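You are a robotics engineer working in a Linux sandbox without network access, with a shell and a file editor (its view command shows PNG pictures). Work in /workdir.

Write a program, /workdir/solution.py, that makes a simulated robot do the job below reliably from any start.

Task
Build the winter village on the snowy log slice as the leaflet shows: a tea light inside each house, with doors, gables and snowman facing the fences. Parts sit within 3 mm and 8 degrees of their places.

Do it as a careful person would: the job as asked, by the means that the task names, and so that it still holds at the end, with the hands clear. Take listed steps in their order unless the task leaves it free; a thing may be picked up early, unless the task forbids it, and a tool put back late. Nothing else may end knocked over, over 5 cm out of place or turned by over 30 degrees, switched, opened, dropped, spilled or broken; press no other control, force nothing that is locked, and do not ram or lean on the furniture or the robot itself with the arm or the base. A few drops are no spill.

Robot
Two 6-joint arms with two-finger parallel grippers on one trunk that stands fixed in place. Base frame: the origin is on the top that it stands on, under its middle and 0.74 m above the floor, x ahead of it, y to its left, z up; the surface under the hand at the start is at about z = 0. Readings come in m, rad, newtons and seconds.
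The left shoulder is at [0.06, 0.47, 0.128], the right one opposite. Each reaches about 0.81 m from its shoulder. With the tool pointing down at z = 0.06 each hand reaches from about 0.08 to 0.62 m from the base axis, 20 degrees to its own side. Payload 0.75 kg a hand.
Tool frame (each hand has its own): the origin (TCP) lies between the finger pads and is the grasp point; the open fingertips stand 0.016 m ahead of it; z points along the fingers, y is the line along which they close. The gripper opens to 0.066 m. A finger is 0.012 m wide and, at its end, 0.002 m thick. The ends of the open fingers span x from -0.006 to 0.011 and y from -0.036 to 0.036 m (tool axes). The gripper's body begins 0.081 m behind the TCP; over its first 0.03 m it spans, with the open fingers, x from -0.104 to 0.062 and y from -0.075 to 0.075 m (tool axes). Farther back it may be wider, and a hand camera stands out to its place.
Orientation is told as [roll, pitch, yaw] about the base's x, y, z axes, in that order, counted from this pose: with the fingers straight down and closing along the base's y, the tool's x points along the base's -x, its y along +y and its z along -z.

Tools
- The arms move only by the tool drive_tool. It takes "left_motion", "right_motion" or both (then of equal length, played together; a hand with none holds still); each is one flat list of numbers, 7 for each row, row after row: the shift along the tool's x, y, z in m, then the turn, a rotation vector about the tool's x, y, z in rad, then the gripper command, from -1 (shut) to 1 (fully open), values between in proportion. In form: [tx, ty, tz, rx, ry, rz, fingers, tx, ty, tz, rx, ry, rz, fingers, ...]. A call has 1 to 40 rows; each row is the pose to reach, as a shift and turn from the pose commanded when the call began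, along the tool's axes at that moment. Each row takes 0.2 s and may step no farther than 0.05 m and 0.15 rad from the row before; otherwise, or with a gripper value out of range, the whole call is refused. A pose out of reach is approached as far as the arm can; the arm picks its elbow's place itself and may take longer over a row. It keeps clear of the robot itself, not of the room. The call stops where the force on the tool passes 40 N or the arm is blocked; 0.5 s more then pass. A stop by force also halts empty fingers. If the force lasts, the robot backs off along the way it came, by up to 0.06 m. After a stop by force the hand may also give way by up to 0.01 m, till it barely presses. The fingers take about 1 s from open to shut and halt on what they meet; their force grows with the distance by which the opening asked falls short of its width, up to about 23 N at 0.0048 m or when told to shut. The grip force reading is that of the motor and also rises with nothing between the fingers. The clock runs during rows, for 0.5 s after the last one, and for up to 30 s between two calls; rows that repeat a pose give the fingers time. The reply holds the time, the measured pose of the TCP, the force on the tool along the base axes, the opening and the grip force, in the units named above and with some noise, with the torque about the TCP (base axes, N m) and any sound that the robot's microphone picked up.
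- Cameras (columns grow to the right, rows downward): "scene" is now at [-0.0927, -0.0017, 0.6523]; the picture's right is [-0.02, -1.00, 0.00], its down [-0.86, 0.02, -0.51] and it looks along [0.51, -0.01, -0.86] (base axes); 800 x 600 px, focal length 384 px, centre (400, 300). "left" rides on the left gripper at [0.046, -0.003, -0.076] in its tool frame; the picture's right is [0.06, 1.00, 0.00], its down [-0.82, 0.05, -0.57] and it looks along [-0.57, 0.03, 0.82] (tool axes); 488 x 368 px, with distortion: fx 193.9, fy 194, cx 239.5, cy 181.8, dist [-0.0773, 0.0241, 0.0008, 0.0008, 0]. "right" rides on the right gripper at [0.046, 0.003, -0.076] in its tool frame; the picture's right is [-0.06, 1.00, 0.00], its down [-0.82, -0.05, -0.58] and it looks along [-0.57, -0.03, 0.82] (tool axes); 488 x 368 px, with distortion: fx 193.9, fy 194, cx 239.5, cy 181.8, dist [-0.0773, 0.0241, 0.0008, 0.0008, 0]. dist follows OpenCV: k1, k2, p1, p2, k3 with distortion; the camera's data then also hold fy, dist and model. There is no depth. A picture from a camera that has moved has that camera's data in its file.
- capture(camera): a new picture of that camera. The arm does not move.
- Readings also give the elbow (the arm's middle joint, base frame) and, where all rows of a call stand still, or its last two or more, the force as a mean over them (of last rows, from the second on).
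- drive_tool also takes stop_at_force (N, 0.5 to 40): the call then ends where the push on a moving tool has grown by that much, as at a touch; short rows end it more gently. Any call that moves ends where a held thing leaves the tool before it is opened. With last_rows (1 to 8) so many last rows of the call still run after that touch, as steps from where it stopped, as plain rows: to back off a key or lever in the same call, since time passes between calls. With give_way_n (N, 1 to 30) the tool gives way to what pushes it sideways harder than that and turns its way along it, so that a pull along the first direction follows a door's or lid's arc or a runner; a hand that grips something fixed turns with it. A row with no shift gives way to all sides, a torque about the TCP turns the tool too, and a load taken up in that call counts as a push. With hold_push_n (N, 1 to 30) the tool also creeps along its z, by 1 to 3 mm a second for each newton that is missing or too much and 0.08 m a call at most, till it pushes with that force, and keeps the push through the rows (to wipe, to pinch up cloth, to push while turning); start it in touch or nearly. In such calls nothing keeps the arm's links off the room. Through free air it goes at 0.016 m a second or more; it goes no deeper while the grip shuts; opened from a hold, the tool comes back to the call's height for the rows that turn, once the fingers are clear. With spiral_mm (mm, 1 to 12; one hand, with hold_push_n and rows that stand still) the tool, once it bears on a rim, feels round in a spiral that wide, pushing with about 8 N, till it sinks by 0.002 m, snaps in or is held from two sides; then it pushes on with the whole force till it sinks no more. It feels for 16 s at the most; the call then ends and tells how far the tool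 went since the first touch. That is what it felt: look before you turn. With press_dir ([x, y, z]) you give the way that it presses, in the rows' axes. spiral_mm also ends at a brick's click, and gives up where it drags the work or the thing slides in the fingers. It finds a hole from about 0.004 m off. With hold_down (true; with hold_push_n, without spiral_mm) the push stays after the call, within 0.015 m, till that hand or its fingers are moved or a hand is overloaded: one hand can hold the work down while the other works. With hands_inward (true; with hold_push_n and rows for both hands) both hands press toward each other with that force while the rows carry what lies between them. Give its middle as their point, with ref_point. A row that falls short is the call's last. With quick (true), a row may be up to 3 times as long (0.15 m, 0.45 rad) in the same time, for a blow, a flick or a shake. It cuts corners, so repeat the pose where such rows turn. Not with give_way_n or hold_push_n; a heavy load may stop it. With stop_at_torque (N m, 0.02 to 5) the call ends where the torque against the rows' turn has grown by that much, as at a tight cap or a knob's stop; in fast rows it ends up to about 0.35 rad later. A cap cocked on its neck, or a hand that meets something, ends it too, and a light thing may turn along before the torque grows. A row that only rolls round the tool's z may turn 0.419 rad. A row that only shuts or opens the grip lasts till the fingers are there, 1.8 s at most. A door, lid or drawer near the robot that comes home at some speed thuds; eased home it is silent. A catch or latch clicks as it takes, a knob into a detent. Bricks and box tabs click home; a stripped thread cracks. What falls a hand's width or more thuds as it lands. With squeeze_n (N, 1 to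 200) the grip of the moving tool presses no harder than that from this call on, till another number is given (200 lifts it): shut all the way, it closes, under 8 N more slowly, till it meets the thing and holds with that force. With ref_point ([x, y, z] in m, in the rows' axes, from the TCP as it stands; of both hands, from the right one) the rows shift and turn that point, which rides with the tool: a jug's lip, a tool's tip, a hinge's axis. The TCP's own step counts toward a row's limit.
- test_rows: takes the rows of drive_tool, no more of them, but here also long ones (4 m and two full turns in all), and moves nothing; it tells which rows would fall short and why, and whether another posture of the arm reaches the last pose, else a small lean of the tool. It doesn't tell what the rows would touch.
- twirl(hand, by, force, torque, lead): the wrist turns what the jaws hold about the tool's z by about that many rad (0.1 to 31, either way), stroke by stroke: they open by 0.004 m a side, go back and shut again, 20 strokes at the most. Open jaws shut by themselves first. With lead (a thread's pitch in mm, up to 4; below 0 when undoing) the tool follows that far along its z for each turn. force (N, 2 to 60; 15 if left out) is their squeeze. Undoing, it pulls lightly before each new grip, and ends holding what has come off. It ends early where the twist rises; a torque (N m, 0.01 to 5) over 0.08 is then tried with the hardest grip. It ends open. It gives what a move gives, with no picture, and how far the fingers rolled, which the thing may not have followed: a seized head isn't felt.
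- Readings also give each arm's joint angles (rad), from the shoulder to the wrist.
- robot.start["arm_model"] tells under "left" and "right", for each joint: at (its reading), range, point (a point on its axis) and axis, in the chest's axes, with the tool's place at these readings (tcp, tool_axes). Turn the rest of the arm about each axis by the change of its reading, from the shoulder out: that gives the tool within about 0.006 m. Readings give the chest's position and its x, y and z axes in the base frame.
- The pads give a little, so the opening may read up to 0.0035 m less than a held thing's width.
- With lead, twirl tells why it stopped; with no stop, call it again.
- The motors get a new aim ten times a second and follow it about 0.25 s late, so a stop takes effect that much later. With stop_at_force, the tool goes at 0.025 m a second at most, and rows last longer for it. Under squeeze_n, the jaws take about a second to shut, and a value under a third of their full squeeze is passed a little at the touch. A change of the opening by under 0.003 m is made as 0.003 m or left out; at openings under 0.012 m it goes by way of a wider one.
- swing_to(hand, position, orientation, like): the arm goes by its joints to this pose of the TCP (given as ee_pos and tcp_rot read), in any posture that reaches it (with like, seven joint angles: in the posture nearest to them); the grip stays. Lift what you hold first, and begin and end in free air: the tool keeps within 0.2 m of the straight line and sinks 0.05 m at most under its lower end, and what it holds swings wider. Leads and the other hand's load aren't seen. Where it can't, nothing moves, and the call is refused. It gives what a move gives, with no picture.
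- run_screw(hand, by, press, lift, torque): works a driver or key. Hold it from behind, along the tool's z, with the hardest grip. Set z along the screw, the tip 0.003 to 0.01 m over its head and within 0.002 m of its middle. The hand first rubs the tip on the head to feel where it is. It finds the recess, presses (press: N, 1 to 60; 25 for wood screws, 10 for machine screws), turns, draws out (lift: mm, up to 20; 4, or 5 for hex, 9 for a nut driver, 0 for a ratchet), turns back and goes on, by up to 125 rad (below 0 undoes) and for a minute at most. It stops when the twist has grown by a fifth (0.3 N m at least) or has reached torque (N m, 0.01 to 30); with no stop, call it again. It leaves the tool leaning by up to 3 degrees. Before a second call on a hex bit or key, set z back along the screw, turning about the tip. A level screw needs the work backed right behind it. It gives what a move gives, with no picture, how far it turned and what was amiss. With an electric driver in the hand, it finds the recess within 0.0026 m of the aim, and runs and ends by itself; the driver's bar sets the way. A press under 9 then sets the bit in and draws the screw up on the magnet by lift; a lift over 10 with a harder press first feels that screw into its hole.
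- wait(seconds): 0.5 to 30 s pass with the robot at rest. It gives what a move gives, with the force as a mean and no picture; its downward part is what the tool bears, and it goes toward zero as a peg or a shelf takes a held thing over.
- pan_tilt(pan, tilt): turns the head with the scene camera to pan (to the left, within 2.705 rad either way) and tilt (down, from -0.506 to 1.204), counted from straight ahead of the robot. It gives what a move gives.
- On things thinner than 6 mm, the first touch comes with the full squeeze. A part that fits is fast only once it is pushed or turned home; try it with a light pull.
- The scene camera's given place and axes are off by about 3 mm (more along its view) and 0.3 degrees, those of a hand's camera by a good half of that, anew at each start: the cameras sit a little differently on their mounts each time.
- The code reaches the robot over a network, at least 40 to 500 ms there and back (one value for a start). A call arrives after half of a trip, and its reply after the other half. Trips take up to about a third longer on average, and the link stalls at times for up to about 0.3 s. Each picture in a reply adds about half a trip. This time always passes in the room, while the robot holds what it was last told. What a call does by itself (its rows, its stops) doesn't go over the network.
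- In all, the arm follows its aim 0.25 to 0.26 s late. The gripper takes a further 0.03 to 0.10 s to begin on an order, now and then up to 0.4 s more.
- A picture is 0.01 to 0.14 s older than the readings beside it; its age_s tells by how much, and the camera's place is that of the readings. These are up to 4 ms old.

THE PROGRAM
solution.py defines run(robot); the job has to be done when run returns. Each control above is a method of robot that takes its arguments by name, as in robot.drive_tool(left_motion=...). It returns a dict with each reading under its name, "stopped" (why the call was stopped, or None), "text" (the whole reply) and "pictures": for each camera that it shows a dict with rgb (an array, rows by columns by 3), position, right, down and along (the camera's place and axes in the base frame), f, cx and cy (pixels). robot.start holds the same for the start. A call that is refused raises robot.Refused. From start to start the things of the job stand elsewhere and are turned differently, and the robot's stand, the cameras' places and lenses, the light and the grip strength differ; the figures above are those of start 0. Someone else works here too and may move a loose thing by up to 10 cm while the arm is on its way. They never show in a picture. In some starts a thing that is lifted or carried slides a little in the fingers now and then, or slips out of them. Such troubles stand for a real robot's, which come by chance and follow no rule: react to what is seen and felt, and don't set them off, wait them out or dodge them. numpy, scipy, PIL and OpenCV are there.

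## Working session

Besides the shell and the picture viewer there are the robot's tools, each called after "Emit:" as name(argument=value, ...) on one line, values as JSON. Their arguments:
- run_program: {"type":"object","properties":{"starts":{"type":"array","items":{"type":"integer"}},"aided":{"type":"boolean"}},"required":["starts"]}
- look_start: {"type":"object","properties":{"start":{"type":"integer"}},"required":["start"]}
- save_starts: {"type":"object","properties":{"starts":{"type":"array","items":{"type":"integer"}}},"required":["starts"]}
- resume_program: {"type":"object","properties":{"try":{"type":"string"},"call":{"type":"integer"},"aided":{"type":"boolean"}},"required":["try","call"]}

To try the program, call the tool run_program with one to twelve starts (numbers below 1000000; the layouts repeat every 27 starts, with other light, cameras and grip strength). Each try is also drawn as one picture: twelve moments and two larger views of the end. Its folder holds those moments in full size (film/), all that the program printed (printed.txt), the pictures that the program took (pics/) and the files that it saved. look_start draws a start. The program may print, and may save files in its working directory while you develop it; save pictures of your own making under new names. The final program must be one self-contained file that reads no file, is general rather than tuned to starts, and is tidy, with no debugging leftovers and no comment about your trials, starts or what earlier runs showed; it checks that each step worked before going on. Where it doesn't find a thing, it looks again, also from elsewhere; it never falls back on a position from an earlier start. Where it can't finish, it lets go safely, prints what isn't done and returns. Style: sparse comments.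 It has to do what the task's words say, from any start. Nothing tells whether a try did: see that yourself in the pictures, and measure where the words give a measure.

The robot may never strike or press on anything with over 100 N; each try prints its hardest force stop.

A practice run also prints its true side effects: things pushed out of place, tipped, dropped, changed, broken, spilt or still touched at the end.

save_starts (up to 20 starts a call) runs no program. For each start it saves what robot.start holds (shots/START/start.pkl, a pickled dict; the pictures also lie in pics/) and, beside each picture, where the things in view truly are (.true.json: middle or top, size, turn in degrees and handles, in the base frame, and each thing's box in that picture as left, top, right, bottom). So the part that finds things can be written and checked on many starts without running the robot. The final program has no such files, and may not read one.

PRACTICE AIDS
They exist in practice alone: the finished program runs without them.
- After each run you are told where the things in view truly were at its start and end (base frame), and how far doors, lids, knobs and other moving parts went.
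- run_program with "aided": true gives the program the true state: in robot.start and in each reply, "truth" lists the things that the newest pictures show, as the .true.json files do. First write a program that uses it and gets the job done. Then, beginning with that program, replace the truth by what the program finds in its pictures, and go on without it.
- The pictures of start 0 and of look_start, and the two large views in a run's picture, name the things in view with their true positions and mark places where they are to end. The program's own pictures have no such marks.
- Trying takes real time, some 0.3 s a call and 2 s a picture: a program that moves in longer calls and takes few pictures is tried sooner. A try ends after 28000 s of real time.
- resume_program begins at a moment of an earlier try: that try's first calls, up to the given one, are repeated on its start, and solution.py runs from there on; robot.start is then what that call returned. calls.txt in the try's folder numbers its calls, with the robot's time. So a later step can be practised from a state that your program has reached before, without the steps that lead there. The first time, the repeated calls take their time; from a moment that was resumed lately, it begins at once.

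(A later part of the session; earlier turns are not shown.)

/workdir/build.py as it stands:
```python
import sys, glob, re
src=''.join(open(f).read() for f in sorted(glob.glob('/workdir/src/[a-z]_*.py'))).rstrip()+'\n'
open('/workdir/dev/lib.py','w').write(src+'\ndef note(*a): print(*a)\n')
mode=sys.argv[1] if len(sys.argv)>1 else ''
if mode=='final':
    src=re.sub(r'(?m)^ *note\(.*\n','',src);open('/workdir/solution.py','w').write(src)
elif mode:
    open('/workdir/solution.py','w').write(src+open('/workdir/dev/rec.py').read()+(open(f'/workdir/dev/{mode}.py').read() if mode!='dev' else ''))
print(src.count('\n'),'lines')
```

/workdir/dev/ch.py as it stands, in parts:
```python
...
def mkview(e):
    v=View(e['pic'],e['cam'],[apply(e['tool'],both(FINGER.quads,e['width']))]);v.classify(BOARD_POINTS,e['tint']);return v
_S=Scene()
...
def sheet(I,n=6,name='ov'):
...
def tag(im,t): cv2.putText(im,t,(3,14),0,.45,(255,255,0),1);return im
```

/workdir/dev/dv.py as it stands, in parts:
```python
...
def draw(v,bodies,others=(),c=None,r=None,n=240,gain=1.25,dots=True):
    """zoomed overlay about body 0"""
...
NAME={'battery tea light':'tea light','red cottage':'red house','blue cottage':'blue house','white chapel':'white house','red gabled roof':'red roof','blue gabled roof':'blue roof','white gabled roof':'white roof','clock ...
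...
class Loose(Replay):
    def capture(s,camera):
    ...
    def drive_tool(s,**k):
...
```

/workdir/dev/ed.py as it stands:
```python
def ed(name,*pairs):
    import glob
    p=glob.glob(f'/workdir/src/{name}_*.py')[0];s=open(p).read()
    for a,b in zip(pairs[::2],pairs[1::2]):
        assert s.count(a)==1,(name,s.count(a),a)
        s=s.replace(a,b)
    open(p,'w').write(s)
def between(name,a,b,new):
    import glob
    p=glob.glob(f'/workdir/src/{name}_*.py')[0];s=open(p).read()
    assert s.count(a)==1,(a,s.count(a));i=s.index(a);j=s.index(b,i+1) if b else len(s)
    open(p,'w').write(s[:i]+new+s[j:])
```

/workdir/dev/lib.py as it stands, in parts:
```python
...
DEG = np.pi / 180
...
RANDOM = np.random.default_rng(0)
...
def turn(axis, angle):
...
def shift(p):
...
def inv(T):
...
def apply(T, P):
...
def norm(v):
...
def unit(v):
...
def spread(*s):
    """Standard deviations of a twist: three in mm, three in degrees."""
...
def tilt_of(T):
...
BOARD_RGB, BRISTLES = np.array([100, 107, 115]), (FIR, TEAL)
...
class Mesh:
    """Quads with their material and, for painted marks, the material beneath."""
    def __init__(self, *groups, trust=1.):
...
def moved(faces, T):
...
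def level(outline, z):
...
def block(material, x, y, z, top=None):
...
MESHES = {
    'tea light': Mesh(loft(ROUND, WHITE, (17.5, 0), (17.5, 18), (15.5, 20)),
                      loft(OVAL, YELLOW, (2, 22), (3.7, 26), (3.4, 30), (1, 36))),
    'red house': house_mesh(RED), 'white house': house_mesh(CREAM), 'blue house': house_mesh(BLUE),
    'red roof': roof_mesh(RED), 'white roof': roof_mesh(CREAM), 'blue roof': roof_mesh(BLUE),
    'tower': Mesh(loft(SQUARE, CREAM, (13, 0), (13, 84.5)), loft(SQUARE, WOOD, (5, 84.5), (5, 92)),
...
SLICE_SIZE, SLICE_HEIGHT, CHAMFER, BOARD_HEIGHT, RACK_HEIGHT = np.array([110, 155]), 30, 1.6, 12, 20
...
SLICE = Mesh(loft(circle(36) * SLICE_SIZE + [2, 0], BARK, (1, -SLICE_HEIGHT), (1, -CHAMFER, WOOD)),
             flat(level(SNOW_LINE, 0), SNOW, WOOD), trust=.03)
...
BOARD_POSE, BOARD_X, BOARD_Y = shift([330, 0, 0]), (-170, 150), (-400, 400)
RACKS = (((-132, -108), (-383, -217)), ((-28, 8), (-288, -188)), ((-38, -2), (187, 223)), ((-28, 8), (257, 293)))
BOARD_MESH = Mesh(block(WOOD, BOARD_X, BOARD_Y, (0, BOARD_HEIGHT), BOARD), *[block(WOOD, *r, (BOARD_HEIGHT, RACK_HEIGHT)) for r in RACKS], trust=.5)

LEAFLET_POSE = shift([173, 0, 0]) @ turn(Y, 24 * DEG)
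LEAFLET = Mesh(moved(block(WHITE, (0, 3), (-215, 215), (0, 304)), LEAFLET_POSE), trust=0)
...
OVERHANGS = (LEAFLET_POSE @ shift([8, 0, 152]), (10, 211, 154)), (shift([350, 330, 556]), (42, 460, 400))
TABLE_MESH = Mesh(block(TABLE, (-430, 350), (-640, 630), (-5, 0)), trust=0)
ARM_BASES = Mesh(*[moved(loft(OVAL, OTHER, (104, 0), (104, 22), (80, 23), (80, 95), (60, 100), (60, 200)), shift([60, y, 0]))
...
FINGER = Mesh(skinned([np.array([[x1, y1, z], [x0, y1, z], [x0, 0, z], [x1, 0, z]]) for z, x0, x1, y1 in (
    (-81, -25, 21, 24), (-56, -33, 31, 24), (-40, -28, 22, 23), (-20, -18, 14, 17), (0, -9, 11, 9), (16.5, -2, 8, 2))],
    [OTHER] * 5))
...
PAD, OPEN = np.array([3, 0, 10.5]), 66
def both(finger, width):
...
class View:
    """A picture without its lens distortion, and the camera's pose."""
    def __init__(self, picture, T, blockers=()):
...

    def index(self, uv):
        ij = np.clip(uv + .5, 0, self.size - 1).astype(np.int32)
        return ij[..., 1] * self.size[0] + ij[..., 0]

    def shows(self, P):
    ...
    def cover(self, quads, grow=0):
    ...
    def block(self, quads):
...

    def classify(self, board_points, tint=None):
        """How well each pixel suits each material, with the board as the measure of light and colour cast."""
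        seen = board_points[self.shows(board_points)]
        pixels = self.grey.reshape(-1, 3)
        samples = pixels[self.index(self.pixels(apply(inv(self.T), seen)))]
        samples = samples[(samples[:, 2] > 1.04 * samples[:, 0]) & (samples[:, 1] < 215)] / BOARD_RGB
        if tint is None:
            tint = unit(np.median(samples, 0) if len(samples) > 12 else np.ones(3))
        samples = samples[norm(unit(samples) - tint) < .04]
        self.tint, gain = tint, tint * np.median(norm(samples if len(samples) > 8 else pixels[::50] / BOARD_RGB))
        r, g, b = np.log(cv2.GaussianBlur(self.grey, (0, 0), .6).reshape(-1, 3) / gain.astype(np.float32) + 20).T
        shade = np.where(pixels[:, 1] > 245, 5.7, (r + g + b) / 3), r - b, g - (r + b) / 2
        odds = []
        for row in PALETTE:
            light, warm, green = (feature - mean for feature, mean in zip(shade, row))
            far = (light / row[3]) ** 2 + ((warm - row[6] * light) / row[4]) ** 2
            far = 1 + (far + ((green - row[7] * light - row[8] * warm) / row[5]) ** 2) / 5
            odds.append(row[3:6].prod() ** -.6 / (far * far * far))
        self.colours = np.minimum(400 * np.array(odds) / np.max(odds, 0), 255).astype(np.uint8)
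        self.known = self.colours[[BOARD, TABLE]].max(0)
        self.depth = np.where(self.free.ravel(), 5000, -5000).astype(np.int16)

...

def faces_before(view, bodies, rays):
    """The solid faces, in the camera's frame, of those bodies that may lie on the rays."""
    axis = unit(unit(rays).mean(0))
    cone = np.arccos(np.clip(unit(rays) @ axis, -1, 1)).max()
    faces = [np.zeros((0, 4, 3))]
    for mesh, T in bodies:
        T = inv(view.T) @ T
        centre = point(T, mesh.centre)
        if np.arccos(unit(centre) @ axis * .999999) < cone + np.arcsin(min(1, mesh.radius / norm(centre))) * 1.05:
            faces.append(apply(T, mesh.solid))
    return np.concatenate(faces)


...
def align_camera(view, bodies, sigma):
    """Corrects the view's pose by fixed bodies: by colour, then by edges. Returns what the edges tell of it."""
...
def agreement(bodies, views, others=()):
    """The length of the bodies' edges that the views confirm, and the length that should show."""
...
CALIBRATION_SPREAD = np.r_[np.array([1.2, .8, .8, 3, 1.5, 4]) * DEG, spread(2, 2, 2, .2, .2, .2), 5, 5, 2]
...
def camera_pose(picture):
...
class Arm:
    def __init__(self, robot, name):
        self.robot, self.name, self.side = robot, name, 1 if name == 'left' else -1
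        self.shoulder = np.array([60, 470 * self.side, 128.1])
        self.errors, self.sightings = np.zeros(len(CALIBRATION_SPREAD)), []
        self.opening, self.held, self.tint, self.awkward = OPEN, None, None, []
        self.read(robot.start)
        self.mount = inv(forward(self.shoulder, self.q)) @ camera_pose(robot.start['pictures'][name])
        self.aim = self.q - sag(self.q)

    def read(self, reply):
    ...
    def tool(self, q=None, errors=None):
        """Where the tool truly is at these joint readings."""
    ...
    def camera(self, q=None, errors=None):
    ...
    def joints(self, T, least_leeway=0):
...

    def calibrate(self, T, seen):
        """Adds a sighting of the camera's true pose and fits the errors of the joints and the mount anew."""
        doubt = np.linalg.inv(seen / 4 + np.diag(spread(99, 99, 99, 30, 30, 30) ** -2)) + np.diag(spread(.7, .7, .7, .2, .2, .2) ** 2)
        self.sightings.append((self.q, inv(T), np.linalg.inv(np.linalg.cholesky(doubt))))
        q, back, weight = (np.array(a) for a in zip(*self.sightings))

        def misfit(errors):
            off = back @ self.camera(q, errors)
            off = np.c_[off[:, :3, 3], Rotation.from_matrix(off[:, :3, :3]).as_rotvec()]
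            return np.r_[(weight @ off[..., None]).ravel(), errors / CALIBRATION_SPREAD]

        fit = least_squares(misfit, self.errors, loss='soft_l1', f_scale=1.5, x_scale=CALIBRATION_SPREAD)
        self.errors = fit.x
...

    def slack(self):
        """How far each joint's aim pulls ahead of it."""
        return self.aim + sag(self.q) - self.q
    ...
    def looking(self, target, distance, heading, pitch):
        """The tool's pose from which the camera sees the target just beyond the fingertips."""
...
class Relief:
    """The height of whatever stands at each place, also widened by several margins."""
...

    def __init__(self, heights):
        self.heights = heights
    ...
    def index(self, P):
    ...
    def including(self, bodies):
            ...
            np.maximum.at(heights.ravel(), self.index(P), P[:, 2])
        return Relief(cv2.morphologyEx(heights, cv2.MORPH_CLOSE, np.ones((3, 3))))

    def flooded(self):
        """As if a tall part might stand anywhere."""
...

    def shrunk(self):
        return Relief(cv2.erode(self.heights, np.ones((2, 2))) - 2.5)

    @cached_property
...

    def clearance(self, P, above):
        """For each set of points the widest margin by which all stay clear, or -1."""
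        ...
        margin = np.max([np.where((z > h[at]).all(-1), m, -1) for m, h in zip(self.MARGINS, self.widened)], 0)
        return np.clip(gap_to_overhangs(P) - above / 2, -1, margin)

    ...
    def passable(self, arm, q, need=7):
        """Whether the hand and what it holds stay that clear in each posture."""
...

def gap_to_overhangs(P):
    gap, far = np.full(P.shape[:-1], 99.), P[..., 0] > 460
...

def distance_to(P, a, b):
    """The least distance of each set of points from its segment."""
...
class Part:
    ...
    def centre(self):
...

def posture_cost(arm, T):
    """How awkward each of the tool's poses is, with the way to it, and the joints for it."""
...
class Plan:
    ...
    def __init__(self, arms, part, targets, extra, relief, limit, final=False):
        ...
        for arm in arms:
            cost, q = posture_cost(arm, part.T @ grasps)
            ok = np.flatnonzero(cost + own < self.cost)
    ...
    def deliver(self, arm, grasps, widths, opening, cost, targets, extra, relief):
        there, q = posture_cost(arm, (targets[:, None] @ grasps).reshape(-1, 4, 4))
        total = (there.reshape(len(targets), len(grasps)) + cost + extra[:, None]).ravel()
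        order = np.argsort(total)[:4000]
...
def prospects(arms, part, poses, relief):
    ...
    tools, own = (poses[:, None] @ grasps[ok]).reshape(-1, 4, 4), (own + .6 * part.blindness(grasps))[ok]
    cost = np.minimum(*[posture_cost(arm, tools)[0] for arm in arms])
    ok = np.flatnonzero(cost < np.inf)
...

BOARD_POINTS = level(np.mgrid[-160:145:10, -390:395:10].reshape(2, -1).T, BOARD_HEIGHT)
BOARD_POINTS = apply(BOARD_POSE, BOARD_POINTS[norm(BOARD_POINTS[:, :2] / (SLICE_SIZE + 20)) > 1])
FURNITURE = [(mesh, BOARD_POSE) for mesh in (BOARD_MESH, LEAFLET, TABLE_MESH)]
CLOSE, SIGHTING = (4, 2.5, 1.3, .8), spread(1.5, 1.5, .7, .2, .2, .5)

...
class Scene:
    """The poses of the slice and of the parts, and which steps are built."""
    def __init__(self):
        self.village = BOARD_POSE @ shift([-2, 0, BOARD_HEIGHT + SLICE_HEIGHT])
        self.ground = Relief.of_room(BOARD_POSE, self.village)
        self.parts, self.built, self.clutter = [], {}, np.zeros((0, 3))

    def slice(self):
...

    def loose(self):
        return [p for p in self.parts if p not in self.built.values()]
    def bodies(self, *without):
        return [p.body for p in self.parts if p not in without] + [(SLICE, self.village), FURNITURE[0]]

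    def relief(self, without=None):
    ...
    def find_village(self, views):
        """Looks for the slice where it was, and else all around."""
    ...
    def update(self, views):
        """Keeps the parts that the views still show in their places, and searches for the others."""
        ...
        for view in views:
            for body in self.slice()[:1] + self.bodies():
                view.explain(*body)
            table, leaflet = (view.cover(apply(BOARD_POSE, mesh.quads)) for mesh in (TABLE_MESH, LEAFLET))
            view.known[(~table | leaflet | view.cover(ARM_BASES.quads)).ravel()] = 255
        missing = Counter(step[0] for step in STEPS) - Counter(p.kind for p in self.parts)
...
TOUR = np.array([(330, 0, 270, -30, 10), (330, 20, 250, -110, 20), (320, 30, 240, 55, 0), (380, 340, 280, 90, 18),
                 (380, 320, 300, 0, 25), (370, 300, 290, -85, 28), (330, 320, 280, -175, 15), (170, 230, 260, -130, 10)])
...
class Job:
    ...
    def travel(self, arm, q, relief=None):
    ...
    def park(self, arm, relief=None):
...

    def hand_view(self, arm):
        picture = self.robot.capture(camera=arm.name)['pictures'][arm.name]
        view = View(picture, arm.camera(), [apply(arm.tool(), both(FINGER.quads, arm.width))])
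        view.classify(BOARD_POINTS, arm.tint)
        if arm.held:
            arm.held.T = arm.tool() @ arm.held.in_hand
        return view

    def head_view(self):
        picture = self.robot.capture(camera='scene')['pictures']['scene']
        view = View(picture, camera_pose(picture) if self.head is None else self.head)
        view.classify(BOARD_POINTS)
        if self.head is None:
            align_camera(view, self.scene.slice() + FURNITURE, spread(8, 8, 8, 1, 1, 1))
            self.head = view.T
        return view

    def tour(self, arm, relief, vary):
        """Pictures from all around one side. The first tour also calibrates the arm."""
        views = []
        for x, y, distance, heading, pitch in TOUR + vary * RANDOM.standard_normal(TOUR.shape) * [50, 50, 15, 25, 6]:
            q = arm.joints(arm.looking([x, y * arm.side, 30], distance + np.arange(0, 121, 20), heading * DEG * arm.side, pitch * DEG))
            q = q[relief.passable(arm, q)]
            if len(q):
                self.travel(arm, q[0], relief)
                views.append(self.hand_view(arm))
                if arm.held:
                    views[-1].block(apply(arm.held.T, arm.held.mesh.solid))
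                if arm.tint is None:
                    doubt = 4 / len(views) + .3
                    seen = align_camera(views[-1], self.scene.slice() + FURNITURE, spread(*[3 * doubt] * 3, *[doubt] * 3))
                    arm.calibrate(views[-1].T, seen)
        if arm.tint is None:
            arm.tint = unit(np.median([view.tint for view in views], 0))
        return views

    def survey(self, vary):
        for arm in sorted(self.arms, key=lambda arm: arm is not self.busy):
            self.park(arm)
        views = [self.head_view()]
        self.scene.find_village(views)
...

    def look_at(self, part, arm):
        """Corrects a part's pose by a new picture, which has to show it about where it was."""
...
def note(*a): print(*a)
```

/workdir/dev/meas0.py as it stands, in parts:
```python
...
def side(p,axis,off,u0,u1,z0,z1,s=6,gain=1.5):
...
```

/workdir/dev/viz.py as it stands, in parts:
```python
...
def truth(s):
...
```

View /workdir/pics/ov.jpg

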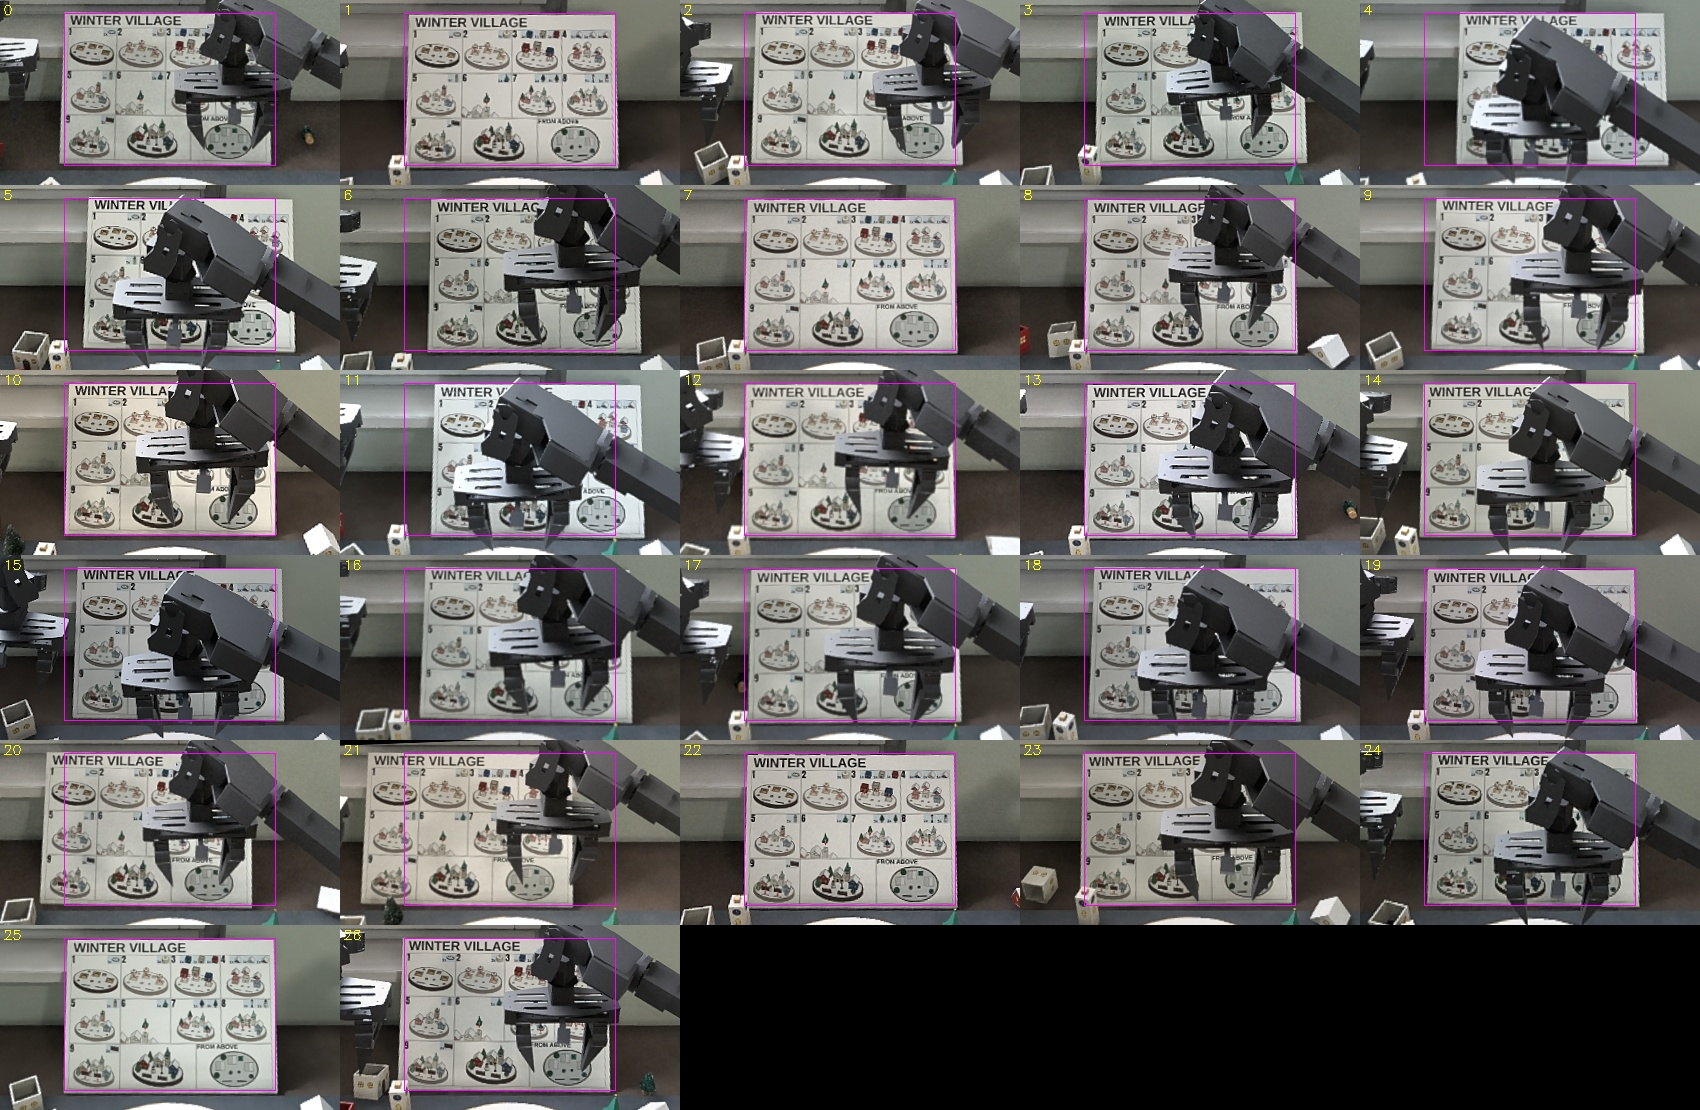

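```bash
cd /workdir && cp -r src src_020 && cat > /tmp/e.py <<'E'
from ed import *
between('b',"LEAFLET_POSE = shift","TABLE_MESH =",'''# The leaflet's frame is on the table, at the middle of its foot; it stands somewhere along the board's far edge.
LEAFLET_POSE, LEAFLET_LEAN = BOARD_POSE @ shift(173 * X), turn(Y, 30 * DEG)
LEAFLET = Mesh(moved(block(WHITE, (0, 3), (-215, 215), (0, 304)), LEAFLET_LEAN), block(WHITE, (3, 180), (-212, 212), (0, 3)), trust=0)
# Middle and half size of what overhangs the table: the leaflet's sheet, and the window from its sill up.
SHEET, WINDOW = (LEAFLET_LEAN @ shift([4, 0, 152]), (8, 216, 154)), (shift([680, 330, 556]), (42, 460, 400))
''')
between('c',"    def classify(","        r, g, b =",'''    def board_colours(self):
        """The colours seen where the board should be, relative to its own."""
        P = apply(inv(self.T), BOARD_POINTS[self.shows(BOARD_POINTS)])
        samples = self.grey.reshape(-1, 3)[self.index(self.pixels(P))]
        return samples[(samples[:, 1] > 25) & (samples[:, 1] < 215)] / BOARD_RGB

    def classify(self, tint):
        """How well each pixel suits each material, with the board as the measure of the light."""
        pixels, samples = self.grey.reshape(-1, 3), self.board_colours()
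        samples = samples[norm(unit(samples) - tint) < .04]
        gain = tint * np.median(norm(samples if len(samples) > 8 else pixels[::50] / BOARD_RGB))
''')
ed('c','''def faces_before(''','''def tint_of(views):
    """A camera's colour cast, from the commonest colour on the board."""
    samples = unit(np.concatenate([view.board_colours() for view in views] + [np.ones((1, 3))]))
    tint = np.median(samples, 0)
    for _ in range(4):
        far = norm(samples - tint)
        tint = unit(np.median(samples[far <= max(.04, np.median(far))], 0))
    return tint


def faces_before(''')
ed('b','''BOARD_MESH = Mesh(''','''BOARD_POINTS = level(np.mgrid[-160:145:10, -390:395:10].reshape(2, -1).T, BOARD_HEIGHT)
BOARD_POINTS = apply(BOARD_POSE, BOARD_POINTS[norm(BOARD_POINTS[:, :2] / (SLICE_SIZE + 20)) > 1])
BOARD_MESH = Mesh(''')
between('g',"BOARD_POINTS = level","CLOSE, SIGHTING",'')
ed('g','''        self.ground = Relief.of_room(BOARD_POSE, self.village)
        self.parts,''','''        self.leaflet = LEAFLET_POSE
        self.ground = Relief.of_room(self.village, self.leaflet)
        self.parts,''',
'''    def loose(self):''','''    def fixtures(self):
        return self.slice() + [(BOARD_MESH, BOARD_POSE), (TABLE_MESH, BOARD_POSE), (LEAFLET, self.leaflet)]

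    def loose(self):''',
"(SLICE, self.village), FURNITURE[0]]","(SLICE, self.village), (BOARD_MESH, BOARD_POSE)]",
'''        self.ground = Relief.of_room(BOARD_POSE, self.village)

''','''        self.ground = Relief.of_room(self.village, self.leaflet)

    def find_leaflet(self, view):
        """Its margins are brighter than the table beside them."""
        def brightness(y):
            margins = np.array([(0, side * y, height) for side in (-1, 1) for height in range(10, 100, 5)])
            at = view.index(view.pixels(apply(inv(view.T) @ places @ LEAFLET_LEAN, margins)))
            return np.log(view.grey[..., 1].ravel()[at] + 20).sum(1)

        places = LEAFLET_POSE @ shift(np.arange(-250, 251)[:, None] * Y)
        self.leaflet = places[sum(brightness(215 - d) - brightness(215 + d) for d in (3, 6, 9)).argmax()]

''',
'''            table, leaflet = (view.cover(apply(BOARD_POSE, mesh.quads)) for mesh in (TABLE_MESH, LEAFLET))
''','''            table, leaflet = (view.cover(apply(T, mesh.quads)) for mesh, T in self.fixtures()[-2:])
''',
"for body in self.slice()[:1] + self.bodies():","for body in self.slice()[:1] + self.bodies() + [(LEAFLET, self.leaflet)]:")
between('e',"    def __init__(self, heights):","    def index(",'''    def __init__(self, heights, overhangs):
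        self.heights, self.overhangs = heights, overhangs

    @classmethod
    def of_room(cls, village, leaflet):
        cells = level(np.indices(cls.SHAPE).reshape(2, -1).T * cls.CELL + cls.CORNER, 0)

        def within(frame, xs, ys):
            x, y, _ = apply(inv(frame), cells).T
            return (x > xs[0]) & (x < xs[1]) & (y > ys[0]) & (y < ys[1])

        base = np.hypot(cells[:, 0] - 60, abs(cells[:, 1]) - 470)
        layers = [within(BOARD_POSE, BOARD_X, BOARD_Y) * BOARD_HEIGHT, *[within(BOARD_POSE, *r) * RACK_HEIGHT for r in RACKS],
                  (norm((apply(inv(village), cells)[:, :2] - [2, 0]) / SLICE_SIZE) < 1) * (BOARD_HEIGHT + SLICE_HEIGHT),
                  within(leaflet, (0, 180), (-170, 170)) * np.minimum(1.73 * (cells[:, 0] - leaflet[0, 3]), 265),
                  within(leaflet, (0, 180), (-212, 212)) * 4, np.interp(base, (58, 60, 109, 110), (220, 95, 95, 0)),
                  (~within(BOARD_POSE, (-999, 340), (-999, 640)) | (norm(cells) < 55)) * 900]
        return cls(np.max(layers, 0).reshape(cls.SHAPE).astype(np.float32), [(leaflet @ SHEET[0], SHEET[1]), WINDOW])

''')
between('e',"def gap_to_overhangs","def distance_to","")
ed('e',"np.ones((3, 3))))","np.ones((3, 3))), self.overhangs)","110))\n\n    def shrunk","110), self.overhangs)\n\n    def shrunk","- 2.5)","- 2.5, self.overhangs)",
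"    def clearance(",'''    def headroom(self, P):
        """For each set of points the least distance from what overhangs the table."""
        gap, far = np.full(P.shape[:-1], 99.), P[..., 0] > 460
        for T, half in self.overhangs:
            gap[far] = np.minimum(gap[far], norm(np.maximum(abs(apply(inv(T), P[far])) - half, 0)))
        return gap.min(-1)

    def clearance(''',"np.clip(gap_to_overhangs(P)","np.clip(self.headroom(P)")
ed('f',"def posture_cost(arm, T):","def posture_cost(arm, T, relief):","gap_to_overhangs(","relief.headroom(",
"posture_cost(arm, part.T @ grasps)","posture_cost(arm, part.T @ grasps, relief)","reshape(-1, 4, 4))\n        total","reshape(-1, 4, 4), relief)\n        total",
"posture_cost(arm, tools)","posture_cost(arm, tools, relief)")
between('d',"    def calibrate(","    def slack(",'''    def calibrate(self, sightings):
        """Fits the errors of the joints and the mount to sightings: readings, the camera's true pose, and how well that is known."""
        q, T, seen = (np.array(a) for a in zip(*sightings))
        doubt = np.linalg.inv(seen / 4 + np.diag(spread(99, 99, 99, 30, 30, 30) ** -2)) + np.diag(spread(.7, .7, .7, .2, .2, .2) ** 2)
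        back, weight = inv(T), np.linalg.inv(np.linalg.cholesky(doubt))

        def misfit(errors):
            off = back @ self.camera(q, errors)
            off = np.c_[off[:, :3, 3], Rotation.from_matrix(off[:, :3, :3]).as_rotvec()]
            return np.r_[(weight @ off[..., None]).ravel(), errors / CALIBRATION_SPREAD]

        fit = least_squares(misfit, self.errors, loss='soft_l1', f_scale=1.5, x_scale=CALIBRATION_SPREAD)
        self.errors = fit.x
        note('cal', self.name, fit.x[:6] / DEG, fit.x[6:9], fit.x[12:], 'res', norm(fit.fun[:-15].reshape(-1, 6)))

''')
ed('d',"self.errors, self.sightings = np.zeros(len(CALIBRATION_SPREAD)), []\n        self.opening, self.held, self.tint, self.awkward = OPEN, None, None, []","self.errors, self.tint = np.zeros(len(CALIBRATION_SPREAD)), None\n        self.opening, self.held, self.awkward = OPEN, None, []")
between('h',"    def hand_view(","    def look_at(",'''    def hand_view(self, arm):
        picture = self.robot.capture(camera=arm.name)['pictures'][arm.name]
        view = View(picture, arm.camera(), [apply(arm.tool(), both(FINGER.quads, arm.width))])
        if arm.tint is not None:
            view.classify(arm.tint)
        if arm.held:
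            arm.held.T = arm.tool() @ arm.held.in_hand
        return view

    def head_view(self):
        picture = self.robot.capture(camera='scene')['pictures']['scene']
        view = View(picture, camera_pose(picture) if self.head is None else self.head)
        view.classify(tint_of([view]))
        if self.head is None:
            self.scene.find_leaflet(view)
            align_camera(view, self.scene.fixtures(), spread(8, 8, 8, 1, 1, 1))
            self.head = view.T
        self.scene.find_leaflet(view)
        return view

    def tour(self, arm, relief, vary):
        """Pictures from all around one side. The first tour also calibrates the arm."""
        shots = []
        for x, y, distance, heading, pitch in TOUR + vary * RANDOM.standard_normal(TOUR.shape) * [50, 50, 15, 25, 6]:
            q = arm.joints(arm.looking([x, y * arm.side, 30], distance + np.arange(0, 121, 20), heading * DEG * arm.side, pitch * DEG))
            q = q[relief.passable(arm, q)]
            if len(q):
                self.travel(arm, q[0], relief)
                shots.append((arm.q, self.hand_view(arm)))
                if arm.held:
                    shots[-1][1].block(apply(arm.held.T, arm.held.mesh.solid))
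        if arm.tint is None:
            self.calibrate(arm, shots)
        return [view for _, view in shots]

    def calibrate(self, arm, shots):
        """Finds the camera's cast and the arm's errors, roughly at first and then once more from there."""
        sightings = {}
        for rough in (4, 0):
            arm.tint = tint_of([view for _, view in shots])
            for q, view in shots:
                view.T, doubt = arm.camera(q), rough / (1 + len(sightings)) + .5
                view.classify(arm.tint)
                seen = align_camera(view, self.scene.fixtures(), spread(*[3 * doubt] * 3, *[doubt] * 3))
                sightings[view] = q, view.T, seen
                if rough or view is shots[-1][1]:
                    arm.calibrate(sightings.values())

    def survey(self, vary):
        for arm in sorted(self.arms, key=lambda arm: arm is not self.busy):
            self.park(arm)
        views = [self.head_view()]
        self.scene.find_village(views)
        high = self.scene.relief().flooded()
        for arm in self.arms:
            views += self.tour(arm, high, vary)
            self.park(arm, high)
        for arm in self.arms:
            if arm.held:
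                arm.held.T = arm.tool() @ arm.held.in_hand
        self.scene.update(views)

''')
E
dev/py /tmp/e.py && python build.py && sed -i 's/v.classify(BOARD_POINTS,e/v.classify(e/' dev/ch.py && cat > dev/b1.py <<'E'
# first-survey benchmark: b1.py [cal] RUN...   (stores aligned views in /workdir/cache/sv/)
from ch import *
import sys,os,lib
os.makedirs('/workdir/cache/sv',exist_ok=True)
for run in sys.argv[1:]:
    N=[];lib.note=lambda *a:N.append(a);R=Loose(run);R.L=R.L[:60];j=Job(R);keep=[]
    j.scene.update=lambda views:keep.extend(views)
    j.travel=lambda arm,q,relief=None:arm.read(R.drive_tool())
    t=time.time()
    try: j.survey(0)
    except BaseException as e: print(run,'ERR',repr(e));continue
    sh=[np.divide(*agreement(j.scene.fixtures(),[v])) for v in keep]
    res=[[a for a in N if a[0]=='cal' and a[1]==n][-1][-1].max() for n in ('left','right')]
    print(run,'leaflet',j.scene.leaflet[1,3],'share',(np.array(sh)*100).astype(int),'res',np.array(res),'warm',np.array([np.log(a.tint[0]/a.tint[2]) for a in j.arms]),round(time.time()-t),flush=True)
    pickle.dump(dict(village=j.scene.village,leaflet=j.scene.leaflet,views=[dict(T=v.T,rgb=v.rgb,f=v.f,cx=v.mid[0],cy=v.mid[1],free=v.free,tint=j.arms[(i-1)//8].tint if i else tint_of([v])) for i,v in enumerate(keep)],cal=[a.errors for a in j.arms]),open(f'/workdir/cache/sv/{run}.pkl','wb'))
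E
(dev/py b1.py 020_start5{4,5,6,7,8} 019_start{10,11,17,23} > /tmp/a.txt 2>&1 &  dev/py b1.py 020_start{59,60,61,62} 019_start{4,5,6,9} > /tmp/b.txt 2>&1; wait); cat /tmp/a.txt /tmp/b.txt
```

```text
1853 lines
020_start54 leaflet 11.0 share [77 86 86 80 42 57 65 69 75 90 83 89 72 83 70 73 89] res [0.83 1.02] warm [-0.02 -0.07] 4
020_start55 leaflet -2.0 share [80 88 84 86 64 73 69 78 84 87 80 84 61 75 68 70 83] res [1.16 0.61] warm [ 0.02 -0.03] 3
020_start56 leaflet -15.0 share [78 86 83 83 57 71 66 81 83 89 85 86 72 79 68 77 83] res [0.9  0.83] warm [0.03 0.02] 3
020_start57 leaflet -20.0 share [76 86 85 86 71 78 71 84 87 87 85 85 67 79 73 78 79] res [1.29 1.8 ] warm [0.03 0.05] 3
020_start58 leaflet -64.0 share [82 87 82 84 58 67 58 72 79 88 84 87 66 75 71 76 81] res [0.92 1.42] warm [0.01 0.01] 3
019_start10 leaflet 0.0 share [78 86 81 80 60 74 71 79 87 89 82 86 68 83 69 81 83] res [1.01 0.84] warm [0.25 0.03] 3
019_start11 leaflet -54.0 share [75 88 86 86 72 76 78 82 83 88 85 88 70 82 74 78 87] res [1.02 0.89] warm [0.11 0.01] 3
019_start17 leaflet -9.0 share [76 88 84 86 67 66 70 76 81 87 85 86 66 82 69 76 85] res [1.08 0.65] warm [-0.02  0.02] 3
019_start23 leaflet 11.0 share [77 85 85 82 59 73 71 78 81 85 81 85 62 80 65 77 87] res [0.85 0.78] warm [-0.02 -0.  ] 3
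020_start59 leaflet -37.0 share [76 86 83 82 60 66 67 73 80 87 83 85 59 79 70 76 86] res [1.73 0.92] warm [ 0.04 -0.01] 4
020_start60 leaflet -48.0 share [77 88 85 87 63 77 75 78 88 89 84 85 65 73 72 71 85] res [1.02 0.82] warm [-0.01  0.03] 3
020_start61 leaflet 0.0 share [79 88 86 86 63 77 72 84 85 86 83 86 61 73 58 67 82] res [0.81 0.76] warm [ 0.06 -0.06] 3
020_start62 leaflet -1.0 share [80 87 85 86 56 76 74 81 84 87 84 85 60 76 71 73 84] res [0.76 0.76] warm [-0.03 -0.03] 3
019_start4 leaflet -64.0 share [78 89 84 87 63 74 66 80 84 89 85 88 71 80 69 82 86] res [1.06 1.1 ] warm [0.04 0.03] 3
019_start5 leaflet -38.0 share [77 86 85 85 62 69 67 70 82 89 84 86 60 77 71 76 87] res [1.48 0.89] warm [0.05 0.05] 3
019_start6 leaflet -49.0 share [77 86 84 86 56 72 72 74 85 89 83 86 63 77 72 71 84] res [1.1  0.89] warm [ 0.03 -0.01] 3
019_start9 leaflet -15.0 share [76 88 85 85 58 71 66 76 83 89 82 84 65 81 73 78 83] res [1.26 1.68] warm [0.02 0.06] 4
```

```bash
cd /workdir && cat >> dev/ch.py <<'E'
def loadsv(run):
    d=pickle.load(open(f'/workdir/cache/sv/{run}.pkl','rb'));V=[]
    for p in d['views']:
        v=View(p,p['T']);v.free=p['free'];v.classify(p['tint']);V.append(v)
    s=Scene();s.village,s.leaflet=d['village'],d['leaflet'];s.ground=Relief.of_room(s.village,s.leaflet)
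    return s,V,d
E
cat > dev/b2.py <<'E'
# finder benchmark on stored surveys
from ch import *
import sys,os,lib
lib.note=lambda *a:None
runs=sorted(os.path.basename(f)[:-4] for f in glob.glob('/workdir/cache/sv/*.pkl'))
runs=runs[int(sys.argv[1])::2] if sys.argv[1] in '01' else sys.argv[1:]
os.makedirs('/workdir/cache/found',exist_ok=True)
for run in runs:
    s,V,d=loadsv(run);t=time.time();s.update(V);t=time.time()-t
    TR=[(NAME[t['name']],np.array(t['centre'])*1e3,t['tilt']) for t in truth(int(run.split('start')[1])%27) if t['name'] in NAME]
    out=[];used=set()
    for k,c,tl in TR:
        P=[p for p in s.parts if p.kind==k and norm(p.centre-c)<12]
        if not P: out.append(f'MISS {k} {c.round()}')
        else:
            used.add(P[0]);a=tilt_of(P[0].T)/DEG
            if k.endswith('house'): a=min(a,180-a)
            if norm(P[0].centre-c)>5 or abs(a-tl)>8: out.append(f'off {k} {(P[0].centre-c).round()} tilt {a:.0f}/{tl}')
    out+=[f'EXTRA {p.kind} {p.centre.round()}' for p in s.parts if p not in used]
    print(run,len(TR),len(s.parts),round(t),'s clutter',len(s.clutter),'; '.join(out),flush=True)
    pickle.dump([(p.kind,p.T) for p in s.parts],open(f'/workdir/cache/found/{run}.pkl','wb'))
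E
cat > dev/two <<'E'
#!/usr/bin/env bash
/workdir/dev/py $1 0 "${@:2}" > /tmp/a.txt 2>&1 & /workdir/dev/py $1 1 "${@:2}" > /tmp/b.txt 2>&1; wait; cat /tmp/a.txt /tmp/b.txt
E
chmod +x dev/two; dev/two b2.py
```

```text
019_start10 15 18 9 s clutter 489 EXTRA fence [ 210. -346.   29.]; EXTRA lamp [ 320. -206.   49.]; EXTRA snowman [ 162. -129.   40.]
019_start17 15 17 10 s clutter 391 MISS green fir [600. 240.  14.]; EXTRA fence [ 210. -346.   29.]; EXTRA lamp [ 320. -205.   49.]; EXTRA snowman [ 175. -145.   40.]
019_start4 15 18 9 s clutter 171 EXTRA fence [ 210. -346.   29.]; EXTRA lamp [ 320. -206.   49.]; EXTRA snowman [ 147. -164.   28.]
019_start6 15 18 9 s clutter 422 EXTRA fence [ 210. -346.   29.]; EXTRA lamp [ 320. -206.   49.]; EXTRA snowman [  96. -138.   13.]
020_start54 15 18 10 s clutter 272 off red house [ 4. -1. -3.] tilt 33/33; EXTRA fence [ 210. -346.   29.]; EXTRA lamp [ 320. -206.   49.]; EXTRA snowman [ 135. -162.   28.]
020_start56 15 18 8 s clutter 211 EXTRA fence [ 210. -346.   29.]; EXTRA lamp [ 320. -205.   49.]; EXTRA snowman [ 167. -177.   40.]
020_start58 15 18 9 s clutter 223 EXTRA fence [ 210. -346.   29.]; EXTRA lamp [ 320. -206.   49.]; EXTRA snowman [ 147. -162.   28.]
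020_start60 15 18 8 s clutter 427 EXTRA fence [ 210. -346.   29.]; EXTRA lamp [ 320. -205.   49.]; EXTRA snowman [  95. -137.   14.]
020_start62 15 18 8 s clutter 338 EXTRA fence [ 210. -345.   29.]; EXTRA lamp [ 320. -205.   49.]; EXTRA snowman [ 120. -121.   13.]
019_start11 15 18 9 s clutter 252 EXTRA red roof [ 502. -405.   27.]; EXTRA lamp [ 320. -206.   49.]; EXTRA snowman [  97. -192.   13.]
019_start23 15 18 9 s clutter 249 EXTRA fence [ 210. -346.   29.]; EXTRA lamp [ 320. -205.   49.]; EXTRA snowman [ 83. -52.  14.]
019_start5 15 18 9 s clutter 199 EXTRA fence [ 210. -346.   29.]; EXTRA lamp [ 320. -206.   49.]; EXTRA snowman [ 139. -289.   28.]
019_start9 15 18 9 s clutter 373 EXTRA fence [ 210. -346.   29.]; EXTRA lamp [ 320. -205.   49.]; EXTRA snowman [ 139. -144.   28.]
020_start55 15 18 9 s clutter 273 EXTRA fence [ 210. -346.   29.]; EXTRA lamp [ 320. -206.   49.]; EXTRA snowman [ 176. -116.   40.]
020_start57 15 18 9 s clutter 192 EXTRA fence [ 211. -346.   29.]; EXTRA lamp [ 320. -206.   49.]; EXTRA snowman [ 142. -243.   28.]
020_start59 15 18 9 s clutter 222 EXTRA fence [ 210. -346.   29.]; EXTRA lamp [ 320. -205.   49.]; EXTRA snowman [ 139. -288.   28.]
020_start61 15 18 10 s clutter 499 EXTRA fence [ 210. -346.   29.]; EXTRA snowman [ 106. -131.   13.]; EXTRA lamp [ 320. -206.   49.]
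```

```bash
cd /workdir && grep -nE "snowman|Setback" runs/019_start5/log.txt | cut -c1-140 | head -30; cat > /tmp/v.py <<'E'
from ch import *
import sys
run=sys.argv[1];c=np.array(eval(sys.argv[2]),float);r=float(sys.argv[3]) if len(sys.argv)>3 else 90
s,V,d=loadsv(run);I=[];B=[(MESHES[k],T) for k,T in pickle.load(open(f'/workdir/cache/found/{run}.pkl','rb'))]
for i,v in enumerate(V):
    P=apply(inv(v.T),c[None]);uv=v.pixels(P)[0]
    if P[0,2]>0 and (abs(uv-v.mid)<v.size/2).all(): I.append(tag(draw(v,B+s.fixtures(),c=c,r=r,n=300,gain=1.6),str(i)))
sheet(I,5)
E
cp /tmp/v.py dev/v2.py; dev/py v2.py 019_start17 600,240,14 120
```

```text
146:Setback: the white house is no longer where it was
516:Setback: the green fir does not sit in its place
626:Setback: the snowman is not to be seen
655:Setback: the snowman is not to be seen
684:Setback: the snowman is not to be seen
713:Setback: the snowman is not to be seen
714:Not done: the snowman (snowman).
```

View /workdir/pics/ov.jpg

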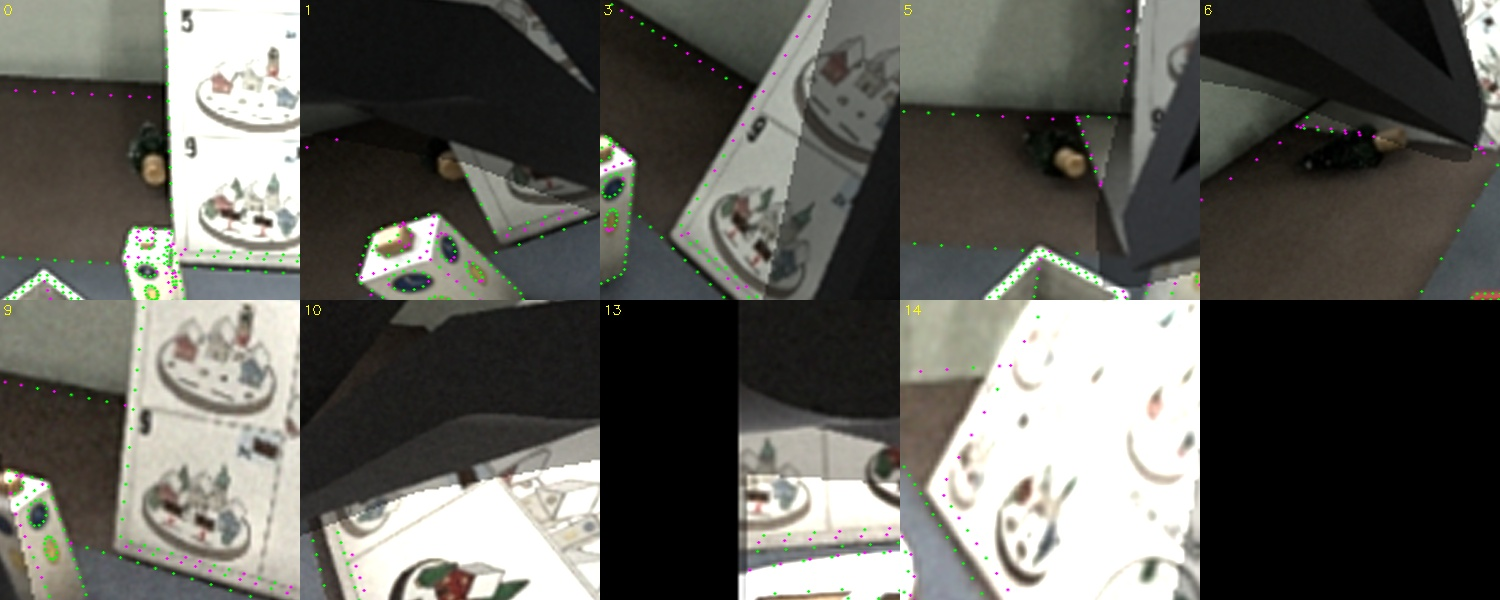

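```bash
cd /workdir && cat > dev/se.py <<'E'
import re,sys,glob,numpy as np,collections
D=collections.defaultdict(list)
for f in sorted(sum((glob.glob(f'/workdir/runs/{a}*/log.txt') for a in sys.argv[1:]),[])):
    for l in open(f):
        m=re.match(r'\[(\d+)\] SEATED (.*?) \[(.*?)\] (\S+) \[(.*?)\] (\S+)',l)
        if m:
            fr,sn=np.array(m[3].split(),float),np.array(m[5].split(),float);a,b=float(m[4]),float(m[6]);o=fr if a>b+.08 else sn
            D[m[2]].append((fr[2],a,b))
            if o[2]>2.2 or np.hypot(*o[:2])>2 or np.hypot(*o[3:5])>3 or max(a,b)<.35: print(f.split('/')[3],l.strip()[:130])
for k,v in D.items(): v=np.array(v);print(k,len(v),'z',np.percentile(v[:,0],[0,10,50,90,100]).round(1),'snug',np.percentile(v[:,2],[0,10,50]).round(2))
E
python dev/se.py 018 019
```

```text
018_start0 [461] SEATED green fir [0.5 0.5 -0.4 2.3 -4.8 0.8] 0.56 [0.2 0.3 0.1 -0.1 -0.1 -0.1] 0.46
018_start17 [427] SEATED green fir [0.4 0.4 2.8 0.4 -1.2 -4.5] 0.61 [-0.3 -0.1 0.3 -0.1 -0.1 -0.3] 0.48
018_start17 [429] SEATED green fir [0.5 0.5 2.9 0.4 -1.0 -6.4] 0.57 [-0.2 -0.2 0.3 -0.1 -0.0 -0.0] 0.44
018_start17 [431] SEATED green fir [0.5 0.6 2.7 -1.1 0.3 -6.8] 0.58 [-0.0 0.0 0.3 -0.2 0.1 0.1] 0.45
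018_start3 [735] SEATED fence [0.2 0.7 0.5 2.3 -2.3 1.2] 0.33 [-0.3 0.1 0.1 0.1 0.0 1.1] 0.34
018_start3 [797] SEATED green fir [0.2 -0.1 0.4 1.4 -0.6 0.4] 0.34 [0.1 -0.1 0.0 0.0 0.0 0.0] 0.32
018_start3 [797] SEATED fence [0.9 -0.0 1.1 -0.6 -6.1 0.3] 0.31 [-0.2 0.0 0.0 -0.1 -0.1 -0.1] 0.28
018_start7 [335] SEATED tower [0.3 2.7 -1.1 -0.5 0.2 0.6] 0.66 [0.2 0.5 -0.1 -0.1 0.2 0.1] 0.36
018_start7 [574] SEATED fence [1.6 1.7 0.2 0.4 0.0 0.2] 0.49 [1.4 0.2 0.1 -0.0 0.3 0.3] 0.38
018_start7 [610] SEATED fence [0.6 3.4 -0.2 -5.6 2.2 0.7] 0.47 [0.6 0.8 0.2 -0.2 0.2 0.6] 0.35
018_start7 [649] SEATED fence [1.5 1.1 0.3 1.8 -5.1 -0.1] 0.32 [0.7 0.5 -0.0 -0.0 -0.6 0.3] 0.31
018_start8 [406] SEATED tower [0.7 3.3 -0.9 -0.0 -0.3 1.1] 0.74 [0.3 0.7 -0.2 -0.1 0.1 0.1] 0.44
018_start8 [487] SEATED green fir [0.5 -0.6 1.5 2.0 -2.8 1.1] 0.58 [0.1 -0.0 0.0 0.1 -0.0 0.1] 0.48
019_start11 [542] SEATED green fir [1.0 0.4 -0.6 3.2 -3.9 1.4] 0.56 [0.2 0.2 0.1 -0.1 -0.1 0.3] 0.47
019_start17 [388] SEATED spire [0.3 -0.2 0.9 -4.5 -1.9 0.1] 0.11 [0.1 -0.2 -0.0 -0.1 -0.0 -0.3] 0.05
019_start23 [429] SEATED tower [0.9 3.1 -0.5 -0.3 -0.3 1.2] 0.80 [0.5 1.0 -0.2 -0.4 0.1 0.1] 0.46
019_start23 [717] SEATED fence [-0.2 2.5 -1.3 -0.3 1.1 -0.8] 0.32 [-0.1 -0.2 -0.1 0.1 -0.0 0.6] 0.31
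019_start5 [497] SEATED green fir [-3.9 -0.7 -0.2 5.2 0.8 1.1] 0.32 [-0.1 -0.0 0.0 -0.0 -0.0 0.0] 0.10
019_start5 [499] SEATED green fir [-11.6 -8.0 -0.2 29.9 -16.1 2.2] 0.21 [-0.1 -0.1 -0.0 -0.0 0.0 0.0] 0.06
019_start5 [501] SEATED green fir [-14.5 0.7 -2.3 8.2 1.3 -0.5] 0.19 [-0.0 -0.1 -0.0 -0.1 -0.0 0.1] 0.06
tea light 61 z [-2.1 -1.4 -0.7 -0.1  0.7] snug [0.52 0.57 0.77]
red house 22 z [-1.  -0.6 -0.3  0.2  0.5] snug [0.7  0.72 0.75]
white house 17 z [-2.8 -0.8 -0.5 -0.3 -0.1] snug [0.62 0.65 0.7 ]
blue house 15 z [-1.1 -0.9 -0.6 -0.   0.1] snug [0.67 0.71 0.73]
red roof 40 z [0.7 0.9 1.3 2.1 2.5] snug [0.4  0.55 0.6 ]
white roof 40 z [0.2 1.2 1.7 2.  2.4] snug [0.55 0.58 0.6 ]
blue roof 40 z [0.7 1.1 1.5 1.9 2.3] snug [0.5  0.57 0.61]
tower 20 z [-4.  -3.  -2.1 -0.9  3.3] snug [0.31 0.43 0.62]
spire 30 z [-0.9 -0.2  0.8  1.9  2.7] snug [0.05 0.54 0.6 ]
green fir 60 z [-2.3 -0.2  1.7  2.9  4.6] snug [0.06 0.41 0.49]
teal fir 25 z [-1.3 -1.  -0.2  2.1  3.1] snug [0.48 0.52 0.57]
lamp 25 z [-1.6 -1.2 -0.6  0.1  1.1] snug [0.45 0.52 0.56]
snowman 21 z [-0.7 -0.5 -0.1  0.6  1. ] snug [0.41 0.43 0.48]
fence 33 z [-4.8 -1.5  0.4  3.1 10.2] snug [0.28 0.33 0.37]
```

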